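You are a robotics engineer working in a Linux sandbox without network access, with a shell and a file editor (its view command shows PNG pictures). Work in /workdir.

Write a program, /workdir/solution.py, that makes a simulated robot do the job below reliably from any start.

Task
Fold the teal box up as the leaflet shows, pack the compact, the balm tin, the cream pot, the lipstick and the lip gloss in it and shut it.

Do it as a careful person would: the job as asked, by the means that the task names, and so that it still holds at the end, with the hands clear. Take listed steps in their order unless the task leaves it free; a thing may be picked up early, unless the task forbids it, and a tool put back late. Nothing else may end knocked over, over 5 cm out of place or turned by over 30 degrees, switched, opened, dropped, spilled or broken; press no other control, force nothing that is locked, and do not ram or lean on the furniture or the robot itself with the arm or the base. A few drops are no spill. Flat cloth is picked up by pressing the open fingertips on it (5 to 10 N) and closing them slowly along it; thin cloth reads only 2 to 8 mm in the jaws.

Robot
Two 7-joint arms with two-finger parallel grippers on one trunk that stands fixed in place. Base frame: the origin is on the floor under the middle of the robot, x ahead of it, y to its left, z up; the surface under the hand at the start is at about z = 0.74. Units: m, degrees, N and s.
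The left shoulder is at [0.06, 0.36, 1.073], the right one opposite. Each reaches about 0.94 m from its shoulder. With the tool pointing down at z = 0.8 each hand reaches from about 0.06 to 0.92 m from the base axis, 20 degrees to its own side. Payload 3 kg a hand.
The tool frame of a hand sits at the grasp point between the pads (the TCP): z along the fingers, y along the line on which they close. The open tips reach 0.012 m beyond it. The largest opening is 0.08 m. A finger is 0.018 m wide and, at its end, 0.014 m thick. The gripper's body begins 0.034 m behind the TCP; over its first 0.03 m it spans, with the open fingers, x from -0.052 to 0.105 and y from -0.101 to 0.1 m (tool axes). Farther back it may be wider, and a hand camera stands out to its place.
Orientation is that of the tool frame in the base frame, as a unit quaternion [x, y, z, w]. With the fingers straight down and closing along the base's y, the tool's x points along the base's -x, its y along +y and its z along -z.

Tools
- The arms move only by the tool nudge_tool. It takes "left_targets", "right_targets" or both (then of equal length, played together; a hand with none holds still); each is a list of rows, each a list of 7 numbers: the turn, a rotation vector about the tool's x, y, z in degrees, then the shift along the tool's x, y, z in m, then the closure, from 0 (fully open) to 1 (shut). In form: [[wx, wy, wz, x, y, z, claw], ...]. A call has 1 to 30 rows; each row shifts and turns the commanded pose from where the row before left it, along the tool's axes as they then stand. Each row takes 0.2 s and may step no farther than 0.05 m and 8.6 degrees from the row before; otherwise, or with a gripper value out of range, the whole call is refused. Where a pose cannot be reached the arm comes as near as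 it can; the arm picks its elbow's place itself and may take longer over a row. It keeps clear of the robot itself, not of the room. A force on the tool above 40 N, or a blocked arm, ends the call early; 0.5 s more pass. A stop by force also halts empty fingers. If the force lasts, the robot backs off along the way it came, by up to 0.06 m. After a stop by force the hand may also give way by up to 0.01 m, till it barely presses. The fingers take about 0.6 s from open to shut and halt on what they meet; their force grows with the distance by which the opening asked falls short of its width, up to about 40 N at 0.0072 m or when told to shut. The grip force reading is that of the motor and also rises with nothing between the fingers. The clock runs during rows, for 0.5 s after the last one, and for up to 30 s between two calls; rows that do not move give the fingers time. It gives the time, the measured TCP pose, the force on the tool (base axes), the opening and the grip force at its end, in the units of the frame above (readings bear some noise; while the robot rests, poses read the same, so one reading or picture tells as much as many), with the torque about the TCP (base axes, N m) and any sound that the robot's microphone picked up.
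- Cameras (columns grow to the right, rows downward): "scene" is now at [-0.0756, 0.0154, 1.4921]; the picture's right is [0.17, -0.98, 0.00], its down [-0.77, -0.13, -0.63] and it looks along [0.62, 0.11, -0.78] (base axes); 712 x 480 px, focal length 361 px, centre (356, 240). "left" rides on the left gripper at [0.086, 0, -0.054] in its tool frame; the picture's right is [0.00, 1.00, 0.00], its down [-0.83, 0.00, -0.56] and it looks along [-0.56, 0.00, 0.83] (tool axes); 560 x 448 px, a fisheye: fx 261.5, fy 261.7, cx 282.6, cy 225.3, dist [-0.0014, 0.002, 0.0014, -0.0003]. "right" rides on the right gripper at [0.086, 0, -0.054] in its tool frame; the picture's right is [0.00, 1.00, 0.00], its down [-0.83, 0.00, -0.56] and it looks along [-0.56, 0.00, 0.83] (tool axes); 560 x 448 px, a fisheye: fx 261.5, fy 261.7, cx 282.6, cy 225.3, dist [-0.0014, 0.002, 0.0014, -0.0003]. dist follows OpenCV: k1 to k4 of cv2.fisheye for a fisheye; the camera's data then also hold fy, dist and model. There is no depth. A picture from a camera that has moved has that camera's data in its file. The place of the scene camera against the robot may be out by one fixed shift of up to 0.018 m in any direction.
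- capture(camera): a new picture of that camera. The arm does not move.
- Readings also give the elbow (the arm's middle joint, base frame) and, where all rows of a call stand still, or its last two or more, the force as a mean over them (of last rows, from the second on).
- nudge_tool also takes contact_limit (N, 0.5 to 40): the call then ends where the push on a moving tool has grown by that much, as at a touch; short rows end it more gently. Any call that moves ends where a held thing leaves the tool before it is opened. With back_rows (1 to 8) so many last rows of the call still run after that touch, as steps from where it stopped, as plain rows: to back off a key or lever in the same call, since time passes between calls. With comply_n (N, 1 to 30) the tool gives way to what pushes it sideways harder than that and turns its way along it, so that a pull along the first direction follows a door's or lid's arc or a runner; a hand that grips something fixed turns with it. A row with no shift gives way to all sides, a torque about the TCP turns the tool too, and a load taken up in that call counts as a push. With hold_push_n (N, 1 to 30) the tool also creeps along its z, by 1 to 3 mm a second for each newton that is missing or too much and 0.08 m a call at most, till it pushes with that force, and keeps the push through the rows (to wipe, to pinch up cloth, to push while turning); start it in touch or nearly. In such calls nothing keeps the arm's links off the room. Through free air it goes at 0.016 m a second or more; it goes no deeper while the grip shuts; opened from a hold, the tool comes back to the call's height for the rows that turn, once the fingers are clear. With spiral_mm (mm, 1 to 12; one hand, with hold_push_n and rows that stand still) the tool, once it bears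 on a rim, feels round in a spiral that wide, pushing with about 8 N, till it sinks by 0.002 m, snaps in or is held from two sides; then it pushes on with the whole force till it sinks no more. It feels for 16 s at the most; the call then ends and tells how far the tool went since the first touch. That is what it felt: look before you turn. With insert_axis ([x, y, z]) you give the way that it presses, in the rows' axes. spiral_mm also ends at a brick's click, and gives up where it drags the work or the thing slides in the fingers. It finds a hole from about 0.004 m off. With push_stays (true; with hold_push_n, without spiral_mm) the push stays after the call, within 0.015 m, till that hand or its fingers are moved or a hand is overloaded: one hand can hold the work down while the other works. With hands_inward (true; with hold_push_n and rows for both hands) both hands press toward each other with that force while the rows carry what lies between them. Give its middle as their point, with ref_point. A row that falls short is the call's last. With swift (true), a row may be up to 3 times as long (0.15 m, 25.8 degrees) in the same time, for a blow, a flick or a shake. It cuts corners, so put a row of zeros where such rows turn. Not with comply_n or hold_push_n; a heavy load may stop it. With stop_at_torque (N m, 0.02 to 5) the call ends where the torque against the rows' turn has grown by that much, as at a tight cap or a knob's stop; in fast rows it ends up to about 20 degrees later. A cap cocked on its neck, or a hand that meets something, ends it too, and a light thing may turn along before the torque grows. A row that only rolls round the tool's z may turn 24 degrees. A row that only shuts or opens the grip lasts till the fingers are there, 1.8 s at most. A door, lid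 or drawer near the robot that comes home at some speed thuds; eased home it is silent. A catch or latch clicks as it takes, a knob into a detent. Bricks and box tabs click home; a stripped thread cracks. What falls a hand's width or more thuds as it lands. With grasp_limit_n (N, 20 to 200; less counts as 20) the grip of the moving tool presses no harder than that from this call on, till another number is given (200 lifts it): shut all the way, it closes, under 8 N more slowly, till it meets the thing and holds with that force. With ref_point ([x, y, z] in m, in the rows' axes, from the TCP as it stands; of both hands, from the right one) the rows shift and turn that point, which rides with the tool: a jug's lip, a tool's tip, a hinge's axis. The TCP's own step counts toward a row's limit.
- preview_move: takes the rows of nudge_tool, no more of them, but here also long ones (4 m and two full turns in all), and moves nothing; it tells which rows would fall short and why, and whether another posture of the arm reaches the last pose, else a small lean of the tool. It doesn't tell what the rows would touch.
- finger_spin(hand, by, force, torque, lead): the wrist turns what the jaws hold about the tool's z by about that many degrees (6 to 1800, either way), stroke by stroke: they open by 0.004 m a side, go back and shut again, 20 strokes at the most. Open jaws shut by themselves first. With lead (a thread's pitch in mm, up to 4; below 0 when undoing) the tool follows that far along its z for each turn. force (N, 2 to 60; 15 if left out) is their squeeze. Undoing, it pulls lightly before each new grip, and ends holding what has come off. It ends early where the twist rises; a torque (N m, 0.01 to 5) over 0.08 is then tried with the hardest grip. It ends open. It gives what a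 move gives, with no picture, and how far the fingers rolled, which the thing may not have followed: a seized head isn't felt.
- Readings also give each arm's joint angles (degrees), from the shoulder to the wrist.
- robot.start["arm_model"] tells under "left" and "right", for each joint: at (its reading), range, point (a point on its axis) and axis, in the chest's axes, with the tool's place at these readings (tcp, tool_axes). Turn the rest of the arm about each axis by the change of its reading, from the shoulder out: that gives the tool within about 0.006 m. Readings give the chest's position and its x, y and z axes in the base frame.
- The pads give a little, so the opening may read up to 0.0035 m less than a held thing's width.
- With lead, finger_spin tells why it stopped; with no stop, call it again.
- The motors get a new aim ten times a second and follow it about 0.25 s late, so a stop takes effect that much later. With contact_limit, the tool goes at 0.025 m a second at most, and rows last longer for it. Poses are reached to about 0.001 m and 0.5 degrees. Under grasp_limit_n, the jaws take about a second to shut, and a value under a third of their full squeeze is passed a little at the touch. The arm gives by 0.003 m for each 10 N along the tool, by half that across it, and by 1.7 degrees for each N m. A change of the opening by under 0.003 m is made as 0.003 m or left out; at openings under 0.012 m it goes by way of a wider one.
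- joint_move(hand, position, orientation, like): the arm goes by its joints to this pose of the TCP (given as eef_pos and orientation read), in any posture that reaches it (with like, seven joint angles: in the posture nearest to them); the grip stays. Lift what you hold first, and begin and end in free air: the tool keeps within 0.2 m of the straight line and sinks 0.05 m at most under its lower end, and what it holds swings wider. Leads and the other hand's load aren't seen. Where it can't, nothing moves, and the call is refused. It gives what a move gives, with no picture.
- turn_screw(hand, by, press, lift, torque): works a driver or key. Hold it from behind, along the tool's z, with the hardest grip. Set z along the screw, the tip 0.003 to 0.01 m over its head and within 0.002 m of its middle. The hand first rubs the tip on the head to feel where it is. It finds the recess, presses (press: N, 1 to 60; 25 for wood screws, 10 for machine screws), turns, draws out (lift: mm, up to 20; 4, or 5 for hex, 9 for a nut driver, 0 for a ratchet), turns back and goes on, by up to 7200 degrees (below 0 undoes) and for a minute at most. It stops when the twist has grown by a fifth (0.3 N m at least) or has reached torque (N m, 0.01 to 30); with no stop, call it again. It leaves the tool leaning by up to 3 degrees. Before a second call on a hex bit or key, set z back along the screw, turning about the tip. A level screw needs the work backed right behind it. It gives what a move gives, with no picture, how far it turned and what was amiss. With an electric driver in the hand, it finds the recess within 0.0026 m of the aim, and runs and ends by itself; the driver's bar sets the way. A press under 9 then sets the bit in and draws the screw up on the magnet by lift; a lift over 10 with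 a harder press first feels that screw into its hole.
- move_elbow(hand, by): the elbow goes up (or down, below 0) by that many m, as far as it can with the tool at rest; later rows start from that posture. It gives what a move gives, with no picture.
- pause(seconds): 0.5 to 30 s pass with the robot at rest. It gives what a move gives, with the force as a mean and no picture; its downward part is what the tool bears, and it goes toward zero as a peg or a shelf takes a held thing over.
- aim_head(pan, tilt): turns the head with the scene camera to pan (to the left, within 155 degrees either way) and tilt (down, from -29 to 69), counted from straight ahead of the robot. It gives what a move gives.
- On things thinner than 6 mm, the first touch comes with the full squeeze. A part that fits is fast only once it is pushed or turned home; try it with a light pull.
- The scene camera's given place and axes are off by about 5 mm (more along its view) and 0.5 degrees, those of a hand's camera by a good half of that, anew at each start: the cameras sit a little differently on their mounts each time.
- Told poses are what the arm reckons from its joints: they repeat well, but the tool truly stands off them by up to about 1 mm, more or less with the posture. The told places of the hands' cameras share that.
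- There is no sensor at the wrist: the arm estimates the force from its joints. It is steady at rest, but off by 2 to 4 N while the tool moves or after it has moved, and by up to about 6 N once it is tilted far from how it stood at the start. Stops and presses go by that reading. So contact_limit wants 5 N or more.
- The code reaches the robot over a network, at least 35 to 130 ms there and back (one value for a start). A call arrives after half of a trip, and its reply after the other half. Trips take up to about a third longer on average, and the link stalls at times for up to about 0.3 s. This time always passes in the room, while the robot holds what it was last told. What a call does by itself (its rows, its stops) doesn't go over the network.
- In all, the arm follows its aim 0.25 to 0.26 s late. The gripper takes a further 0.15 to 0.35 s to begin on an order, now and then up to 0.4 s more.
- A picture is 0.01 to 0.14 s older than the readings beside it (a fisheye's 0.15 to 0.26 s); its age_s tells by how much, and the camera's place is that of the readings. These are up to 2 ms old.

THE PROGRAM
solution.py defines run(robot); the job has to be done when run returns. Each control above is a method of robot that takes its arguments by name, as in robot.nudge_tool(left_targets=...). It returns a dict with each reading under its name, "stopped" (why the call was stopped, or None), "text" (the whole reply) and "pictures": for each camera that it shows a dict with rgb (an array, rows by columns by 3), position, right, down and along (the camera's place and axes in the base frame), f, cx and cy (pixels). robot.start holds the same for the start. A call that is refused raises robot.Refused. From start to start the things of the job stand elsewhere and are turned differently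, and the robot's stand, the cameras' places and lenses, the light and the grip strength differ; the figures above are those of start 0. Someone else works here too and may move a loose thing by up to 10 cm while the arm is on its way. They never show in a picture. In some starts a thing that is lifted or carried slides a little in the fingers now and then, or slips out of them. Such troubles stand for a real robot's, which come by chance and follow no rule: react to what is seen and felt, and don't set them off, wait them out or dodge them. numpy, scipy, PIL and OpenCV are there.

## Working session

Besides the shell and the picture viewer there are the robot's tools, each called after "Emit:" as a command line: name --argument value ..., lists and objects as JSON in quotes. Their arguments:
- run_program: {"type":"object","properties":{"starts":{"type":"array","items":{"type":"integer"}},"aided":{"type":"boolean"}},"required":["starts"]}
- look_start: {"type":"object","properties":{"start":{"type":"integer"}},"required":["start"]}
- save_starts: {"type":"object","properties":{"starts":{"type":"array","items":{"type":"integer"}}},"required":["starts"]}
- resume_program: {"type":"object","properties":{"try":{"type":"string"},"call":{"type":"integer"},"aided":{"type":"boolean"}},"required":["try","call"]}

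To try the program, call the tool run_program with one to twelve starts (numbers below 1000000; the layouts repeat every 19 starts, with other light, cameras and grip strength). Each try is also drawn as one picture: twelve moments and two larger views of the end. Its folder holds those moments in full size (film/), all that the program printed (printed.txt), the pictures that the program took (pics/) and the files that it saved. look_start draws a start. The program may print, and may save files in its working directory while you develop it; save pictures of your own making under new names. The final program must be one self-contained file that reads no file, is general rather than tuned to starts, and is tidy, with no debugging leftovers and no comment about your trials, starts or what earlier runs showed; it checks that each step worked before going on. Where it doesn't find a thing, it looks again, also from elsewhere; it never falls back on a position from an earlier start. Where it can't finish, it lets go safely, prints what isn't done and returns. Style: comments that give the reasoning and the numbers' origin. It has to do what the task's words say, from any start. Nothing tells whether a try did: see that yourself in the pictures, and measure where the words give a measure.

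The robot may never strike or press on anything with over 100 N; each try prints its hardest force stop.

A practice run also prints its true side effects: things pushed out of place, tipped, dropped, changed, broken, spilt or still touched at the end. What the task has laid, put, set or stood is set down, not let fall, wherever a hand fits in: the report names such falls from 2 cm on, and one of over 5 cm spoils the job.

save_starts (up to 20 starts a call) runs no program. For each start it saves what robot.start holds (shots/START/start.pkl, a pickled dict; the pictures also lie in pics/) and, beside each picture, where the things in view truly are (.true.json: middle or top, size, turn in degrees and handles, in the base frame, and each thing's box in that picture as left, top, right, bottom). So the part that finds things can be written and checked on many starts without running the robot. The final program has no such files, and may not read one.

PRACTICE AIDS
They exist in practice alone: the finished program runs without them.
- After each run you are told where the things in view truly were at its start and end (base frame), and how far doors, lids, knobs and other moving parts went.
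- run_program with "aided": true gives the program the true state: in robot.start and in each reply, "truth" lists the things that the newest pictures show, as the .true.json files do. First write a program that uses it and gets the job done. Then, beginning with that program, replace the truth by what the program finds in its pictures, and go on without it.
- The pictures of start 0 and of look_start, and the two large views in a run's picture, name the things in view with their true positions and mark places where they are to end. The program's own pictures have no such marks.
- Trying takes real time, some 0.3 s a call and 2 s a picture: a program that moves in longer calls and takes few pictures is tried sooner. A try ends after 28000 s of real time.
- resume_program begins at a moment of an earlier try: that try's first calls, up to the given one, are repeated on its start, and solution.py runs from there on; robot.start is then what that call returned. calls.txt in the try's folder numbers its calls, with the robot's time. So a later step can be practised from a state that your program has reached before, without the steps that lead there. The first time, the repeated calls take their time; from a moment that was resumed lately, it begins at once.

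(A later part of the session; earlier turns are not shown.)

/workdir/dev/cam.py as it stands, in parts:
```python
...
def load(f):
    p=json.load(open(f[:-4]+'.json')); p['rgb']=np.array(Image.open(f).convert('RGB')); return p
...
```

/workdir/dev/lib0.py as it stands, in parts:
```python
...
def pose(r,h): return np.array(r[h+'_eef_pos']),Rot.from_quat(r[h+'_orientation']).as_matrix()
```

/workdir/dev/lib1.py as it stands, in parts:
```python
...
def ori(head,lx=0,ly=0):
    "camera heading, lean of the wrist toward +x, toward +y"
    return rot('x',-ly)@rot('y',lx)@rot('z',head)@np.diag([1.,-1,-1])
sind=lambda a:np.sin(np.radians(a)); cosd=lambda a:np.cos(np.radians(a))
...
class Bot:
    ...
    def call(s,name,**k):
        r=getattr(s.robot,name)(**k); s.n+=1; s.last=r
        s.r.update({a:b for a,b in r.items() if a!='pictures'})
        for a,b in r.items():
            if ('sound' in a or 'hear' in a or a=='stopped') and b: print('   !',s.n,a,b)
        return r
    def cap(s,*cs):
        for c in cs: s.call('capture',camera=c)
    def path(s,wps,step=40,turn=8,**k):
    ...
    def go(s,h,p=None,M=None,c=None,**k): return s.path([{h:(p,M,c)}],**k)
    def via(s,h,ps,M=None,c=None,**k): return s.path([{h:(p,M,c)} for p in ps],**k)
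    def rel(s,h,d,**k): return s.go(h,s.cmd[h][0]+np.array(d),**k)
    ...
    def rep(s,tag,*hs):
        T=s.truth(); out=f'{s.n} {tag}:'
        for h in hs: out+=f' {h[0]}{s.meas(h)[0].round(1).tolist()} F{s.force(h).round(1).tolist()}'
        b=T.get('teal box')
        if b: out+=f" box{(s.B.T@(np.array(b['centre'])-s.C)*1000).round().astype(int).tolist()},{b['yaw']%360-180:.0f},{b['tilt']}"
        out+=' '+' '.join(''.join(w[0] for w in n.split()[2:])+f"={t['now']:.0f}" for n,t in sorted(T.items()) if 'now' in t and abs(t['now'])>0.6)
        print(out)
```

Emit:
run_program --starts '[8]' --aided true

```text
start 8: the program ran to its end; ended at 255 s after 159 calls; force stops 0; side effects: flat box is still touched; picture: runs/009_start8/film.png
truly, at the start (base frame, m): teal box middle [0.488, -0.094, 0.749], turned -180.0 degrees; compact middle [0.451, 0.294, 0.757], turned -150.0 degrees; teal box inside top [0.488, -0.095, 0.75], turned -180.0 degrees; balm tin middle [0.592, 0.193, 0.757], turned 131.0 degrees; cream pot middle [0.704, 0.191, 0.752], turned -139.0 degrees; lipstick middle [0.478, 0.139, 0.758], turned 148.0 degrees; lip gloss middle [0.34, 0.106, 0.757], turned -112.0 degrees; kit board middle [0.48, -0.105, 0.744], turned -90.0 degrees; teal box front wall middle [0.488, 0.007, 0.749], turned to -0.0 degrees (shut 90.0, open 0.0); teal box left side middle [0.615, -0.094, 0.749], turned to 0.0 degrees (shut 90.0, open 0.0); teal box back wall middle [0.488, -0.194, 0.749], turned to -0.0 degrees (shut 90.0, open 0.0); teal box wall top middle [0.488, 0.035, 0.749], turned to -0.0 degrees (shut 90.0, open 0.0); teal box left front ear middle [0.615, 0.008, 0.749], turned to -0.0 degrees (shut 90.0, open 0.0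); teal box left back ear middle [0.615, -0.194, 0.749], turned to 0.0 degrees (shut 90.0, open 0.0); teal box inner wall middle [0.488, 0.063, 0.749], turned to -0.0 degrees (shut 90.0, open 0.0); teal box right side middle [0.361, -0.094, 0.749], turned to 0.0 degrees (shut 90.0, open 0.0)
truly, at the end (base frame, m): teal box middle [0.495, -0.09, 0.749], turned 177.0 degrees; compact middle [0.451, 0.294, 0.757], turned -150.0 degrees; teal box inside top [0.495, -0.091, 0.75], turned 177.0 degrees; cream pot middle [0.704, 0.191, 0.752], turned -139.0 degrees; lipstick middle [0.478, 0.139, 0.758], turned 148.0 degrees; lip gloss middle [0.34, 0.106, 0.757], turned -112.0 degrees; teal box right side middle [0.369, -0.083, 0.751], turned to 4.1 degrees (shut 90.0, open 0.0); teal box right front ear middle [0.375, 0.018, 0.751], turned to 0.0 degrees (shut 90.0, open 0.0); teal box left back ear middle [0.616, -0.197, 0.749], turned to 0.2 degrees (shut 90.0, open 0.0); teal box back wall middle [0.49, -0.191, 0.749], turned to 0.1 degrees (shut 90.0, open 0.0); teal box left side middle [0.622, -0.097, 0.749], turned to 0.2 degrees (shut 90.0, open 0.0); kit board middle [0.48, -0.105, 0.744], turned -90.0 degrees; teal box right back ear middle [0.363, -0.183, 0.751], turned to 0.1 degrees (shut 90.0, open 0.0); teal box left lid wing middle [0.602, -0.298, 0.749], turned to 0.0 degrees (shut 90.0, open 0.0); teal box lid middle [0.484, -0.287, 0.749], turned to -0.1 degrees (shut 90.0, open 0.0); teal box front wall middle [0.501, 0.011, 0.749], turned to 0.0 degrees (shut 90.0, open 0.0)
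truly, parts that move: teal box front wall turns from 90 (shut) to 0 (open) degrees: -0 at the start, -0 to -0 on the way, 0 at the end; teal box left side turns from 90 (shut) to 0 (open) degrees: 0 at the start, 0 to 0.2 on the way, 0.2 at the end; teal box back wall turns from 90 (shut) to 0 (open) degrees: -0 at the start, -0 to 0.1 on the way, 0.1 at the end; teal box wall top turns from 90 (shut) to 0 (open) degrees: -0 at the start, -0 to -0 on the way, 0 at the end; teal box left front ear turns from 90 (shut) to 0 (open) degrees: -0 at the start, -0 to -0 on the way, -0 at the end; teal box left back ear turns from 90 (shut) to 0 (open) degrees: 0 at the start, 0 to 0.2 on the way, 0.2 at the end; teal box inner wall turns from 90 (shut) to 0 (open) degrees: -0 at the start, -0 to -0 on the way, -0 at the end; teal box right side turns from 90 (shut) to 0 (open) degrees: 0 at the start, 0 to 19.4 on the way, 4.1 at the end
2
74 side 3 pre 4 step 1 down: l[-163.6, 55.0, 0.6] F[-1.7, 2.4, 5.9] box[5, 3, 1],-2,0 rs=2
75    edge: l[-155.0, 54.6, 0.6] F[-6.2, 0.0, 6.9] box[5, 3, 1],-2,0 rs=2
76    up: l[-151.3, 55.2, 16.2] F[0.6, 1.1, 0.4] box[6, 3, 1],-2,0 rs=4
77    free: box[6, 3, 1],-2,0 rs=4
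82    flat: box[5, 3, 1],-2,0 rs=2
85 side 3 pre 4 step 4 down: l[-163.8, 55.3, 0.6] F[-0.9, 0.2, 5.1] box[5, 3, 1],-2,0 rs=2
86    edge: l[-154.5, 55.0, 0.6] F[-4.3, -0.7, 3.9] box[5, 3, 1],-2,0 rs=2
87    up: l[-150.3, 55.2, 16.7] F[0.2, 0.4, 0.9] box[6, 3, 1],-2,0 rs=3
88    free: box[6, 3, 1],-2,0 rs=3
93    flat: box[6, 3, 1],-2,0 rs=2
96 side 10 pre 4 step 1 down: l[-162.1, 54.9, 1.7] F[-0.5, 1.0, 6.8] box[6, 3, 1],-2,0 rs=2
97    edge: l[-154.4, 54.4, 1.8] F[-6.4, 1.3, 7.6] box[6, 3, 1],-2,0 rs=2
98    up: l[-150.1, 54.4, 17.3] F[0.6, 0.3, 0.1] box[6, 3, 1],-3,0 rs=3
99    free: box[6, 3, 1],-3,0 rs=3
104    flat: box[6, 3, 1],-3,0 rs=2
107 side 10 pre 4 step 4 down: l[-163.0, 55.1, 1.8] F[-1.0, 1.3, 3.8] box[6, 3, 1],-3,0 rs=2
108    edge: l[-153.8, 54.5, 1.7] F[-6.1, -1.2, 7.5] box[6, 3, 1],-3,0 rs=2
109    up: l[-149.0, 55.6, 17.7] F[1.1, 1.3, 0.7] box[7, 4, 1],-3,0 rs=2
110    free: box[7, 4, 1],-3,0 rs=2
115    flat: box[7, 4, 1],-3,0 rs=2
118 corner 2 pre 4 step 1 down: l[-167.7, 54.8, 0.8] F[1.0, 0.3, 3.3] box[7, 4, 1],-3,0 rs=2
119    edge: l[-159.0, 54.3, 0.7] F[-5.3, -0.4, 5.1] box[7, 4, 1],-3,0 rs=2
120    up: l[-155.8, 54.9, 15.8] F[-2.5, 1.6, -1.3] box[7, 4, 1],-3,0 rs=19
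121    free: box[7, 4, 1],-3,0 rs=3
126    flat: box[7, 4, 1],-3,0 rs=3
129 corner 2 pre 4 step 4 down: l[-168.5, 54.4, 0.7] F[0.2, 2.0, 5.0] box[7, 4, 1],-3,0 rs=3
130    edge: l[-159.7, 54.8, 0.7] F[-6.3, 0.8, 8.5] box[7, 4, 1],-3,0 rs=3
131    up: l[-155.4, 54.4, 16.7] F[0.8, 0.3, -0.4] box[7, 4, 1],-3,0 rs=4
132    free: box[7, 4, 1],-3,0 rs=4
137    flat: box[7, 4, 1],-3,0 rs=3
140 pad -2 pre 4 step 1 down: l[-113.3, 54.6, 1.5] F[-1.6, 1.2, 5.6] box[7, 4, 1],-3,0 rs=3
141    edge: l[-103.5, 54.8, 1.5] F[-5.0, 1.1, 7.5] box[7, 4, 1],-3,0 rs=3
142    up: l[-100.1, 55.3, 16.8] F[-3.1, 0.1, -0.9] box[7, 4, 1],-3,0 rs=19
143    free: box[7, 4, 1],-3,0 rs=4
148    flat: box[7, 4, 1],-3,0 rs=4
151 pad -2 pre 4 step 4 down: l[-112.7, 54.6, 1.8] F[-2.2, 0.9, 6.0] box[7, 4, 1],-3,0 rs=4
152    edge: l[-103.8, 54.2, 1.5] F[-5.2, 0.1, 6.7] box[7, 4, 1],-3,0 rs=4
153    up: l[-100.1, 54.8, 17.0] F[-0.6, 1.8, 0.1] box[7, 4, 1],-3,0 rs=19
154    free: box[7, 4, 1],-3,0 rs=5
159    flat: box[7, 4, 1],-3,0 rs=4
```

```bash
cd /workdir; head -32 runs/009_start8/printed.txt | grep -v flat; ls -l --time-style=full-iso runs/009_start8 runs/009_start8/pics | cut -c30-
```

```text
4 pin: r[65.0, -54.9, 5.8] F[-4.2, -2.2, 17.4] box[0, 0, 1],0,0 
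8 back 0 pre 4 step 1 down: l[-173.5, 54.4, 0.2] F[-1.8, 0.9, 4.9] box[0, 0, 1],0,0 
9    edge: l[-165.4, 54.6, 0.1] F[-8.2, 3.1, 8.7] box[1, 0, 1],0,0 
10    up: l[-161.4, 55.5, 15.0] F[-2.6, 1.7, -1.4] box[2, 1, 1],0,0 rs=16
11    free: box[2, 1, 1],0,0 
19 back 0 pre 4 step 4 down: l[-171.6, 54.7, 0.1] F[-2.0, 1.4, 3.8] box[2, 1, 1],0,0 
20    edge: l[-163.4, 54.6, 0.4] F[-7.9, 2.5, 8.8] box[2, 1, 1],0,0 
21    up: l[-160.1, 56.3, 14.9] F[-2.9, 1.2, -0.4] box[3, 1, 1],-1,0 rs=16
22    free: box[3, 1, 1],-1,0 
30 back 3 pre 4 step 1 down: l[-170.1, 54.4, 0.9] F[-0.6, 1.5, 4.0] box[3, 1, 1],-1,0 
31    edge: l[-162.4, 54.5, 0.9] F[-8.1, 0.7, 7.5] box[3, 1, 1],-1,0 
32    up: l[-158.6, 55.3, 16.0] F[-3.9, 2.1, -1.8] box[4, 1, 1],-1,0 rs=17
33    free: box[4, 1, 1],-1,0 rs=2
41 back 3 pre 4 step 4 down: l[-169.3, 54.9, 0.8] F[-2.2, 2.1, 6.5] box[4, 1, 1],-1,0 rs=1
42    edge: l[-161.2, 54.8, 1.0] F[-6.7, -0.1, 5.4] box[4, 1, 1],-1,0 rs=1
43    up: l[-157.7, 56.0, 15.4] F[-4.2, 1.0, -0.4] box[4, 2, 1],-1,0 rs=18
44    free: box[4, 2, 1],-1,0 rs=2
52 side 0 pre 4 step 1 down: l[-164.6, 55.0, 0.3] F[-1.8, 1.9, 6.6] box[4, 2, 1],-1,0 rs=2
53    edge: l[-156.3, 54.9, 0.2] F[-5.9, 1.4, 8.0] box[4, 2, 1],-1,0 rs=2
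54    up: l[-151.5, 54.7, 16.0] F[0.7, 1.4, 0.6] box[5, 2, 1],-2,0 rs=3
55    free: box[5, 2, 1],-2,0 rs=3
63 side 0 pre 4 step 4 down: l[-164.1, 55.0, 0.1] F[-0.7, 0.6, 3.6] box[5, 2, 1],-2,0 rs=2
64    edge: l[-155.4, 55.2, 0.3] F[-8.7, 0.9, 9.3] box[5, 2, 1],-2,0 rs=2
65    up: l[-150.9, 54.4, 16.2] F[-0.1, 0.8, 0.9] box[5, 3, 1],-2,0 rs=3
66    free: box[5, 3, 1],-2,0 rs=3
74 side 3 pre 4 step 1 down: l[-163.6, 55.0, 0.6] F[-1.7, 2.4, 5.9] box[5, 3, 1],-2,0 rs=2


476 1970-01-01 00:00:00.000000000 +0000 calls.txt
096 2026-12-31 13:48:15.406899265 +0000 film
326 1970-01-01 00:00:00.000000000 +0000 film.png
096 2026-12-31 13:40:09.680291526 +0000 pics
370 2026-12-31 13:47:44.843324276 +0000 printed.txt
656 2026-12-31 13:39:55.688393600 +0000 solution.py



70 1970-01-01 00:00:00.000000000 +0000 000_left.json
18 1970-01-01 00:00:00.000000000 +0000 000_left.png
73 1970-01-01 00:00:00.000000000 +0000 000_right.json
75 1970-01-01 00:00:00.000000000 +0000 000_right.png
98 1970-01-01 00:00:00.000000000 +0000 000_scene.json
95 1970-01-01 00:00:00.000000000 +0000 000_scene.png
71 1970-01-01 00:00:00.000000000 +0000 008_left.json
23 1970-01-01 00:00:00.000000000 +0000 008_left.png
```

```bash
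cd /workdir; cat dev/lib1.py > solution.py; cat >> solution.py <<'E'
def run(robot):
    b=Bot(robot); t0=time.time()
    b.path([{R:([65,-55,150],ori(-90,0,-25),1),L:([-150,45,200],ori(90),1)}])
    b.path([{R:([65,-55,20],),L:([-173,45,20],)},{R:([65,-55,8],),L:([-173,45,5],),'step':6},{R:([65,-55,-1],),L:([-171,45,-1.5],),'step':1.5},{L:([-162.5,45,-1.5],),'step':1.5}]); b.cap(L)
    def tip(a):
        return [-(101+52*cosd(a)+9.5+min(a,30)/30),45,max(52*sind(a)-0.5,0)]
    b.via(L,[tip(a) for a in range(0,61,5)]); b.rep('60',L)
    b.go(L,[-135,45,35],step=6); b.rep('..',L)
    b.go(L,[-170,45,20],step=20); b.rep('rel',L)
    b.call('pause',seconds=3); b.rep('3s',L)
    for a,hold in ((90,0),(90,5),(105,0),(120,0),(135,0),(150,0)):
        z=30 if a<130 else 20
        x=101+13+(52*cosd(a) if a<=90 else z*cosd(a)/sind(a))
        b.via(L,[[-150,45,20],[-x,45,z]],step=10); b.rep(f'to {a}',L)
        if hold: b.call('pause',seconds=hold)
        b.go(L,[-170,45,20],step=20); b.rep('rel',L)
    b.call('pause',seconds=10); b.rep('10s')
    b.call('pause',seconds=20); b.rep('30s')
    print(time.time()-t0)
    b.cap(L,R,'scene')
    print(time.time()-t0)
E
```

```text
(no output)
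```

Emit:
run_program --starts '[8,9]' --aided true

```text
start 8: the program ran to its end; ended at 75 s after 25 calls; force stops 1, the hardest at 70 N; side effects: flat box is still touched; picture: runs/010_start8/film.png
truly, at the start (base frame, m): teal box middle [0.488, -0.094, 0.749], turned -180.0 degrees; compact middle [0.451, 0.294, 0.757], turned -150.0 degrees; teal box inside top [0.488, -0.095, 0.75], turned -180.0 degrees; balm tin middle [0.592, 0.193, 0.757], turned 131.0 degrees; cream pot middle [0.704, 0.191, 0.752], turned -139.0 degrees; lipstick middle [0.478, 0.139, 0.758], turned 148.0 degrees; lip gloss middle [0.34, 0.106, 0.757], turned -112.0 degrees; kit board middle [0.48, -0.105, 0.744], turned -90.0 degrees; teal box front wall middle [0.488, 0.007, 0.749], turned to -0.0 degrees (shut 90.0, open 0.0); teal box left side middle [0.615, -0.094, 0.749], turned to 0.0 degrees (shut 90.0, open 0.0); teal box back wall middle [0.488, -0.194, 0.749], turned to -0.0 degrees (shut 90.0, open 0.0); teal box wall top middle [0.488, 0.035, 0.749], turned to -0.0 degrees (shut 90.0, open 0.0); teal box left front ear middle [0.615, 0.008, 0.749], turned to -0.0 degrees (shut 90.0, open 0.0); teal box left back ear middle [0.615, -0.194, 0.749], turned to 0.0 degrees (shut 90.0, open 0.0); teal box inner wall middle [0.488, 0.063, 0.749], turned to -0.0 degrees (shut 90.0, open 0.0); teal box right side middle [0.361, -0.094, 0.749], turned to 0.0 degrees (shut 90.0, open 0.0)
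truly, at the end (base frame, m): teal box middle [0.551, -0.113, 0.749], turned 170.0 degrees; compact middle [0.451, 0.294, 0.757], turned -150.0 degrees; teal box inside top [0.55, -0.114, 0.75], turned 170.0 degrees; cream pot middle [0.704, 0.191, 0.752], turned -139.0 degrees; lipstick middle [0.478, 0.139, 0.758], turned 148.0 degrees; lip gloss middle [0.34, 0.106, 0.757], turned -112.0 degrees; teal box back wall middle [0.533, -0.212, 0.749], turned to 0.0 degrees (shut 90.0, open 0.0); kit board middle [0.48, -0.105, 0.744], turned -90.0 degrees; teal box left side middle [0.676, -0.136, 0.75], turned to 3.1 degrees (shut 90.0, open 0.0); teal box right side middle [0.429, -0.091, 0.762], turned to 30.0 degrees (shut 90.0, open 0.0); teal box left back ear middle [0.657, -0.234, 0.751], turned to 0.4 degrees (shut 90.0, open 0.0); teal box front wall middle [0.568, -0.014, 0.749], turned to 0.1 degrees (shut 90.0, open 0.0); teal box right front ear middle [0.447, 0.009, 0.762], turned to -0.1 degrees (shut 90.0, open 0.0); teal box right back ear middle [0.411, -0.19, 0.762], turned to -0.0 degrees (shut 90.0, open 0.0); teal box lid middle [0.515, -0.308, 0.749], turned to -0.0 degrees (shut 90.0, open 0.0); teal box wall top middle [0.574, 0.014, 0.749], turned to -0.0 degrees (shut 90.0, open 0.0)
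truly, parts that move: teal box front wall turns from 90 (shut) to 0 (open) degrees: -0 at the start, -0 to 0.1 on the way, 0.1 at the end; teal box left side turns from 90 (shut) to 0 (open) degrees: 0 at the start, 0 to 5.2 on the way, 3.1 at the end; teal box back wall turns from 90 (shut) to 0 (open) degrees: -0 at the start, -0 to -0 on the way, 0 at the end; teal box wall top turns from 90 (shut) to 0 (open) degrees: -0 at the start, -0 to -0 on the way, -0 at the end; teal box left front ear turns from 90 (shut) to 0 (open) degrees: -0 at the start, -0 to -0 on the way, -0 at the end; teal box left back ear turns from 90 (shut) to 0 (open) degrees: 0 at the start, 0 to 0.6 on the way, 0.4 at the end; teal box inner wall turns from 90 (shut) to 0 (open) degrees: -0 at the start, -0 to -0 on the way, -0 at the end; teal box right side turns from 90 (shut) to 0 (open) degrees: 0 at the start, 0 to 63.5 on the way, 30 at the end
4 60: l[-139.1, 45.8, 45.0] F[-3.0, 2.1, 3.3] box[1, 1, 1],0,0 rs=59
5 ..: l[-135.7, 45.2, 35.9] F[-2.3, 1.0, 2.6] box[2, 0, 1],0,0 rs=64
6 rel: l[-170.6, 45.3, 20.6] F[-0.3, 1.3, 0.7] box[2, 0, 1],0,0 rs=30
7 3s: l[-170.7, 45.2, 20.7] F[-0.3, 1.5, 0.7] box[2, 0, 1],0,0 rs=30
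   ! 8 stopped stopped in row 6 (left hand): the force on the tool passed its limit at 70 N (the readings are from after the stop); the commanded pose is now the measured one
8 to 90: l[-137.3, 44.8, 27.6] F[-0.1, 2.7, -0.7] box[12, -1, 1],-2,0 rs=56
9 rel: l[-173.9, 44.1, 23.9] F[1.2, 0.5, 1.1] box[12, -1, 1],-2,0 rs=30
   ! off 10 left [-6.5 -1.4  5.9] 0.7 ["left joints allow a turn about the tool's z of: [210.0, -200.0]", 'stops so far: 1, the hardest at 70 N']
10 to 90: l[-120.5, 43.6, 35.9] F[-8.2, 1.9, 8.8] box[27, -6, 1],-4,0 rs=45
12 rel: l[-173.9, 44.4, 23.5] F[1.4, 0.4, 0.8] box[28, -7, 1],-4,0 rs=30
13 to 105: l[-110.4, 43.9, 33.7] F[-0.2, -0.2, 0.6] box[28, -7, 1],-4,0 rs=30
14 rel: l[-174.1, 44.0, 24.1] F[0.1, 0.5, -0.3] box[28, -7, 1],-4,0 rs=30
15 to 120: l[-100.6, 43.7, 33.3] F[1.8, -0.2, 1.0] box[28, -7, 1],-4,0 rs=30
16 rel: l[-174.1, 44.1, 23.9] F[0.7, 0.4, 0.6] box[28, -7, 1],-4,0 rs=30
   ! off 17 left [-7.4 -1.3  5.3] 0.6 ["left joints allow a turn about the tool's z of: [210.0, -200.0]", 'stops so far: 1, the hardest at 70 N']
17 to 135: l[-101.4, 43.6, 25.3] F[-9.3, 3.3, 6.3] box[50, -14, 1],-8,0 ls=5 rs=32
18 rel: l[-173.4, 43.9, 23.8] F[1.5, 0.9, 0.2] box[50, -14, 1],-8,0 ls=4 rs=30
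   ! off 19 left [-7.  -1.3  4.7] 0.5 ["left joints allow a turn about the tool's z of: [210.0, -200.0]", 'stops so far: 1, the hardest at 70 N']
19 to 150: l[-86.3, 43.6, 24.7] F[-9.3, 3.7, 6.1] box[63, -20, 1],-10,0 ls=3 rs=32
20 rel: l[-173.9, 44.4, 23.6] F[1.0, -0.2, 0.7] box[63, -20, 1],-10,0 ls=3 rs=30
21 10s: box[63, -19, 1],-10,0 ls=3 rs=30
22 30s: box[63, -19, 1],-10,0 ls=3 rs=30
124.42016291618347
127.05368947982788

start 9: the program ran to its end; ended at 75 s after 25 calls; force stops 1, the hardest at 40 N; side effects: flat box is still touched; picture: runs/010_start9/film.png
truly, at the start (base frame, m): teal box middle [0.488, -0.044, 0.749], turned -180.0 degrees; compact middle [0.456, 0.353, 0.757], turned 180.0 degrees; teal box inside top [0.488, -0.045, 0.75], turned -180.0 degrees; balm tin middle [0.444, 0.242, 0.757], turned -58.0 degrees; cream pot middle [0.616, 0.184, 0.76], turned -85.0 degrees; lipstick middle [0.471, 0.163, 0.758], turned 9.0 degrees; lip gloss middle [0.35, 0.203, 0.757], turned -26.0 degrees; teal box left side middle [0.615, -0.044, 0.749], turned to 0.0 degrees (shut 90.0, open 0.0); teal box left front ear middle [0.615, 0.058, 0.749], turned to -0.0 degrees (shut 90.0, open 0.0); kit board middle [0.48, -0.055, 0.744], turned -90.0 degrees; teal box front wall middle [0.488, 0.057, 0.749], turned to -0.0 degrees (shut 90.0, open 0.0); teal box wall top middle [0.488, 0.085, 0.749], turned to -0.0 degrees (shut 90.0, open 0.0); teal box left back ear middle [0.615, -0.144, 0.749], turned to 0.0 degrees (shut 90.0, open 0.0); teal box back wall middle [0.488, -0.144, 0.749], turned to -0.0 degrees (shut 90.0, open 0.0); teal box inner wall middle [0.488, 0.113, 0.749], turned to -0.0 degrees (shut 90.0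, open 0.0); teal box right side middle [0.361, -0.044, 0.749], turned to 0.0 degrees (shut 90.0, open 0.0)
truly, at the end (base frame, m): teal box middle [0.492, -0.044, 0.749], turned 180.0 degrees; compact middle [0.456, 0.353, 0.757], turned 180.0 degrees; teal box inside top [0.492, -0.046, 0.75], turned 180.0 degrees; balm tin middle [0.444, 0.242, 0.757], turned -58.0 degrees; cream pot middle [0.616, 0.184, 0.76], turned -85.0 degrees; lipstick middle [0.471, 0.163, 0.758], turned 9.0 degrees; lip gloss middle [0.35, 0.203, 0.757], turned -26.0 degrees; teal box right side middle [0.365, -0.043, 0.749], turned to 0.6 degrees (shut 90.0, open 0.0); teal box back wall middle [0.491, -0.145, 0.749], turned to 0.0 degrees (shut 90.0, open 0.0); teal box left back ear middle [0.618, -0.146, 0.75], turned to 0.9 degrees (shut 90.0, open 0.0); teal box right front ear middle [0.366, 0.058, 0.749], turned to 0.0 degrees (shut 90.0, open 0.0); teal box left side middle [0.619, -0.046, 0.749], turned to 0.4 degrees (shut 90.0, open 0.0); kit board middle [0.48, -0.055, 0.744], turned -90.0 degrees; teal box lid middle [0.491, -0.242, 0.749], turned to -0.0 degrees (shut 90.0, open 0.0); teal box left lid wing middle [0.608, -0.247, 0.749], turned to 0.4 degrees (shut 90.0, open 0.0); teal box right back ear middle [0.365, -0.143, 0.75], turned to 0.6 degrees (shut 90.0, open 0.0)
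truly, parts that move: teal box left side turns from 90 (shut) to 0 (open) degrees: 0 at the start, 0 to 0.4 on the way, 0.4 at the end; teal box left front ear turns from 90 (shut) to 0 (open) degrees: -0 at the start, -0 to -0 on the way, -0 at the end; teal box front wall turns from 90 (shut) to 0 (open) degrees: -0 at the start, -0 to -0 on the way, -0 at the end; teal box wall top turns from 90 (shut) to 0 (open) degrees: -0 at the start, -0 to -0 on the way, -0 at the end; teal box left back ear turns from 90 (shut) to 0 (open) degrees: 0 at the start, 0 to 0.9 on the way, 0.9 at the end; teal box back wall turns from 90 (shut) to 0 (open) degrees: -0 at the start, -0 to -0 on the way, 0 at the end; teal box inner wall turns from 90 (shut) to 0 (open) degrees: -0 at the start, -0 to -0 on the way, -0 at the end; teal box right side turns from 90 (shut) to 0 (open) degrees: 0 at the start, 0 to 0.6 on the way, 0.6 at the end
   ! 2 stopped stopped in row 16 (left hand): the force on the tool passed its limit at 40 N (the readings are from after the stop); the commanded pose is now the measured one
4 60: l[-138.1, 44.2, 44.2] F[-0.4, -0.6, -0.9] box[4, -1, 1],-1,0 lbe=1
5 ..: l[-135.6, 44.0, 34.3] F[-1.0, 0.2, 1.0] box[4, -1, 1],-1,0 lbe=1
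6 rel: l[-170.6, 44.5, 19.2] F[1.3, 0.3, -0.4] box[4, -1, 1],-1,0 lbe=1
7 3s: l[-170.6, 44.4, 19.2] F[1.2, 0.2, -0.6] box[4, -1, 1],-1,0 lbe=1
8 to 90: l[-115.0, 44.0, 29.6] F[-1.4, 0.4, -1.2] box[4, -1, 1],-1,0 lbe=1
9 rel: l[-169.9, 43.9, 19.8] F[1.4, -1.4, -1.6] box[4, -1, 1],-1,0 lbe=1
10 to 90: l[-114.7, 44.5, 29.1] F[-1.2, -1.7, -0.2] box[4, -1, 1],-1,0 lbe=1
12 rel: l[-170.5, 43.5, 19.7] F[1.0, -0.3, -0.1] box[4, -1, 1],-1,0 lbe=1
13 to 105: l[-106.7, 44.0, 28.7] F[-1.2, -1.3, -1.5] box[4, -1, 1],-1,0 lbe=1
14 rel: l[-170.6, 43.5, 19.5] F[1.1, 0.1, -0.5] box[4, -1, 1],-1,0 lbe=1
15 to 120: l[-96.7, 44.6, 29.8] F[-2.4, -0.1, -1.0] box[4, -1, 1],0,0 lbe=1
16 rel: l[-170.5, 44.2, 19.3] F[2.0, -0.9, -0.3] box[4, -1, 1],0,0 lbe=1
17 to 135: l[-94.7, 44.2, 19.0] F[-2.2, -1.5, -0.4] box[4, -1, 1],0,0 lbe=1
18 rel: l[-170.8, 43.9, 19.5] F[1.5, -1.2, -0.8] box[4, -1, 1],0,0 lbe=1
19 to 150: l[-80.2, 44.0, 19.1] F[0.2, -1.0, -1.5] box[4, -1, 1],0,0 lbe=1
20 rel: l[-170.8, 44.0, 19.4] F[0.1, -1.0, -0.2] box[4, -1, 1],0,0 lbe=1
21 10s: box[4, 0, 1],0,0 lbe=1
22 30s: box[4, 0, 1],0,0 lbe=1
124.49786949157715
126.69269967079163
```

```bash
cd /workdir; cat > dev/kin.py <<'E'
import numpy as np, pickle, sys
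sys.path.insert(0,'/workdir/dev')
from lib1 import *
from scipy.optimize import least_squares
AM=pickle.load(open('/workdir/shots/0/start.pkl','rb'))['arm_model']
def fk(h,q):
    m=AM[h]; M=np.eye(3); t=np.array([0,0,1.073]); pts=[]
    for a,p,d in zip(m['axis'],m['point'],np.array(q)-m['at']):
        Rj=Rot.from_rotvec(np.array(a)/np.linalg.norm(a)*np.radians(d)).as_matrix(); p=np.array(p)
        pts.append(t+M@p); t=t+M@(p-Rj@p); M=M@Rj
    return t+M@np.array(m['tcp']),M@np.array(m['tool_axes']).T,pts
def ik(h,tip,M,mg=4):
    m=AM[h]; lo,hi=np.array(m['range']).T; p=np.array(tip)-0.012*M[:,2]; best=None
    for d7 in (0,-100,100):
        q0=np.array(m['at']); q0[6]+=d7; q0=np.clip(q0,lo+mg+1,hi-mg-1)
        def f(q):
            a,B,_=fk(h,q); return np.r_[(a-p)*1000,(B-M).ravel()*200,q[2]*0.002]
        r=least_squares(f,q0,bounds=(lo+mg,hi-mg),max_nfev=60); e=np.linalg.norm(r.fun[:-1])
        if best is None or e<best[0]: best=(e,r.x)
        if e<0.5: break
    return best
if __name__=='__main__':
    for lean in (-20,0,15,30,45):
        print(lean,[(r,round(ik(R,[0.06+r,-0.36,0.75],ori(180,-lean))[0])) for r in (0.12,0.15,0.18,0.21,0.24,0.27,0.3,0.35,0.78,0.80,0.82,0.85,0.88,0.91,0.94)])
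E
python3 dev/kin.py
```

```text
-20 [(0.12, 41), (0.15, 21), (0.18, 0), (0.21, 0), (0.24, 0), (0.27, 0), (0.3, 0), (0.35, 0), (0.78, 46), (0.8, 61), (0.82, 77), (0.85, 101), (0.88, 125), (0.91, 149), (0.94, 174)]
0 [(0.12, 9), (0.15, 0), (0.18, 0), (0.21, 0), (0.24, 0), (0.27, 0), (0.3, 0), (0.35, 0), (0.78, 0), (0.8, 0), (0.82, 17), (0.85, 41), (0.88, 67), (0.91, 92), (0.94, 117)]
15 [(0.12, 58), (0.15, 37), (0.18, 15), (0.21, 0), (0.24, 0), (0.27, 0), (0.3, 0), (0.35, 0), (0.78, 0), (0.8, 0), (0.82, 0), (0.85, 1), (0.88, 28), (0.91, 54), (0.94, 81)]
30 [(0.12, 63), (0.15, 63), (0.18, 62), (0.21, 44), (0.24, 23), (0.27, 3), (0.3, 0), (0.35, 0), (0.78, 0), (0.8, 0), (0.82, 0), (0.85, 0), (0.88, 0), (0.91, 25), (0.94, 53)]
45 [(0.12, 46), (0.15, 67), (0.18, 83), (0.21, 85), (0.24, 80), (0.27, 63), (0.3, 50), (0.35, 36), (0.78, 0), (0.8, 0), (0.82, 0), (0.85, 0), (0.88, 0), (0.91, 11), (0.94, 39)]
```

```bash
cd /workdir
cat >> dev/lib1.py <<'E'
def padat(P,M,out,half=40):
    "tips' centre that puts the bottom edge of the pad on the side `out` at P"
    sg=np.sign(M[:,1]@np.array(out,float)); return np.array(P,float)-sg*half*M[:,1]
E
cat dev/lib1.py > solution.py; cat >> solution.py <<'E'
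def run(robot):
    b=Bot(robot)
    b.path([{L:([0,105,150],ori(180,8),0),R:([-100,-150,200],ori(-90),0)}])
    b.path([{L:([0,105,20],)},{L:([0,105,6],),'step':6},{L:([0,105,-3],),'step':1.5}]); b.rep('pin',L)
    for s in (-1,1):
        M=ori(-90,2.5*s); y=-45
        P=lambda u,z:padat([s*(101+u),y,z],M,[s,0,0])
        b.path([{R:(P(60,80),M)},{R:(P(60,20),)},{R:(P(59,4),),'step':6},{R:(P(58,-1),),'step':1.2}]); b.cap(R); b.rep('down',R)
        b.go(R,P(48.5,-1),step=1.5); b.rep('edge',R)
        tip=lambda a:P(52*cosd(a)-3.5*cosd(a),52*sind(a))
        b.via(R,[tip(a) for a in range(0,31,5)]); b.rep('30',R)
        b.via(R,[tip(a) for a in range(35,71,5)]); b.rep('70',R)
        b.via(R,[P(9,46),P(1,42)],step=5); b.rep('90',R)
        for A in (90,110,125):
            if A>90: b.via(R,[P(42*cosd(a)+sind(a),1+42*sind(a)-cosd(a)) for a in np.linspace(90,A,5)],step=10); b.rep(f'{A}',R)
            b.via(R,[P(1,42),P(40,30)],step=15); b.rep('free')
        b.rel(R,[0,0,50])
    b.cap(R,L,'scene'); b.rep('end',L)
E
```

```text
(no output)
```

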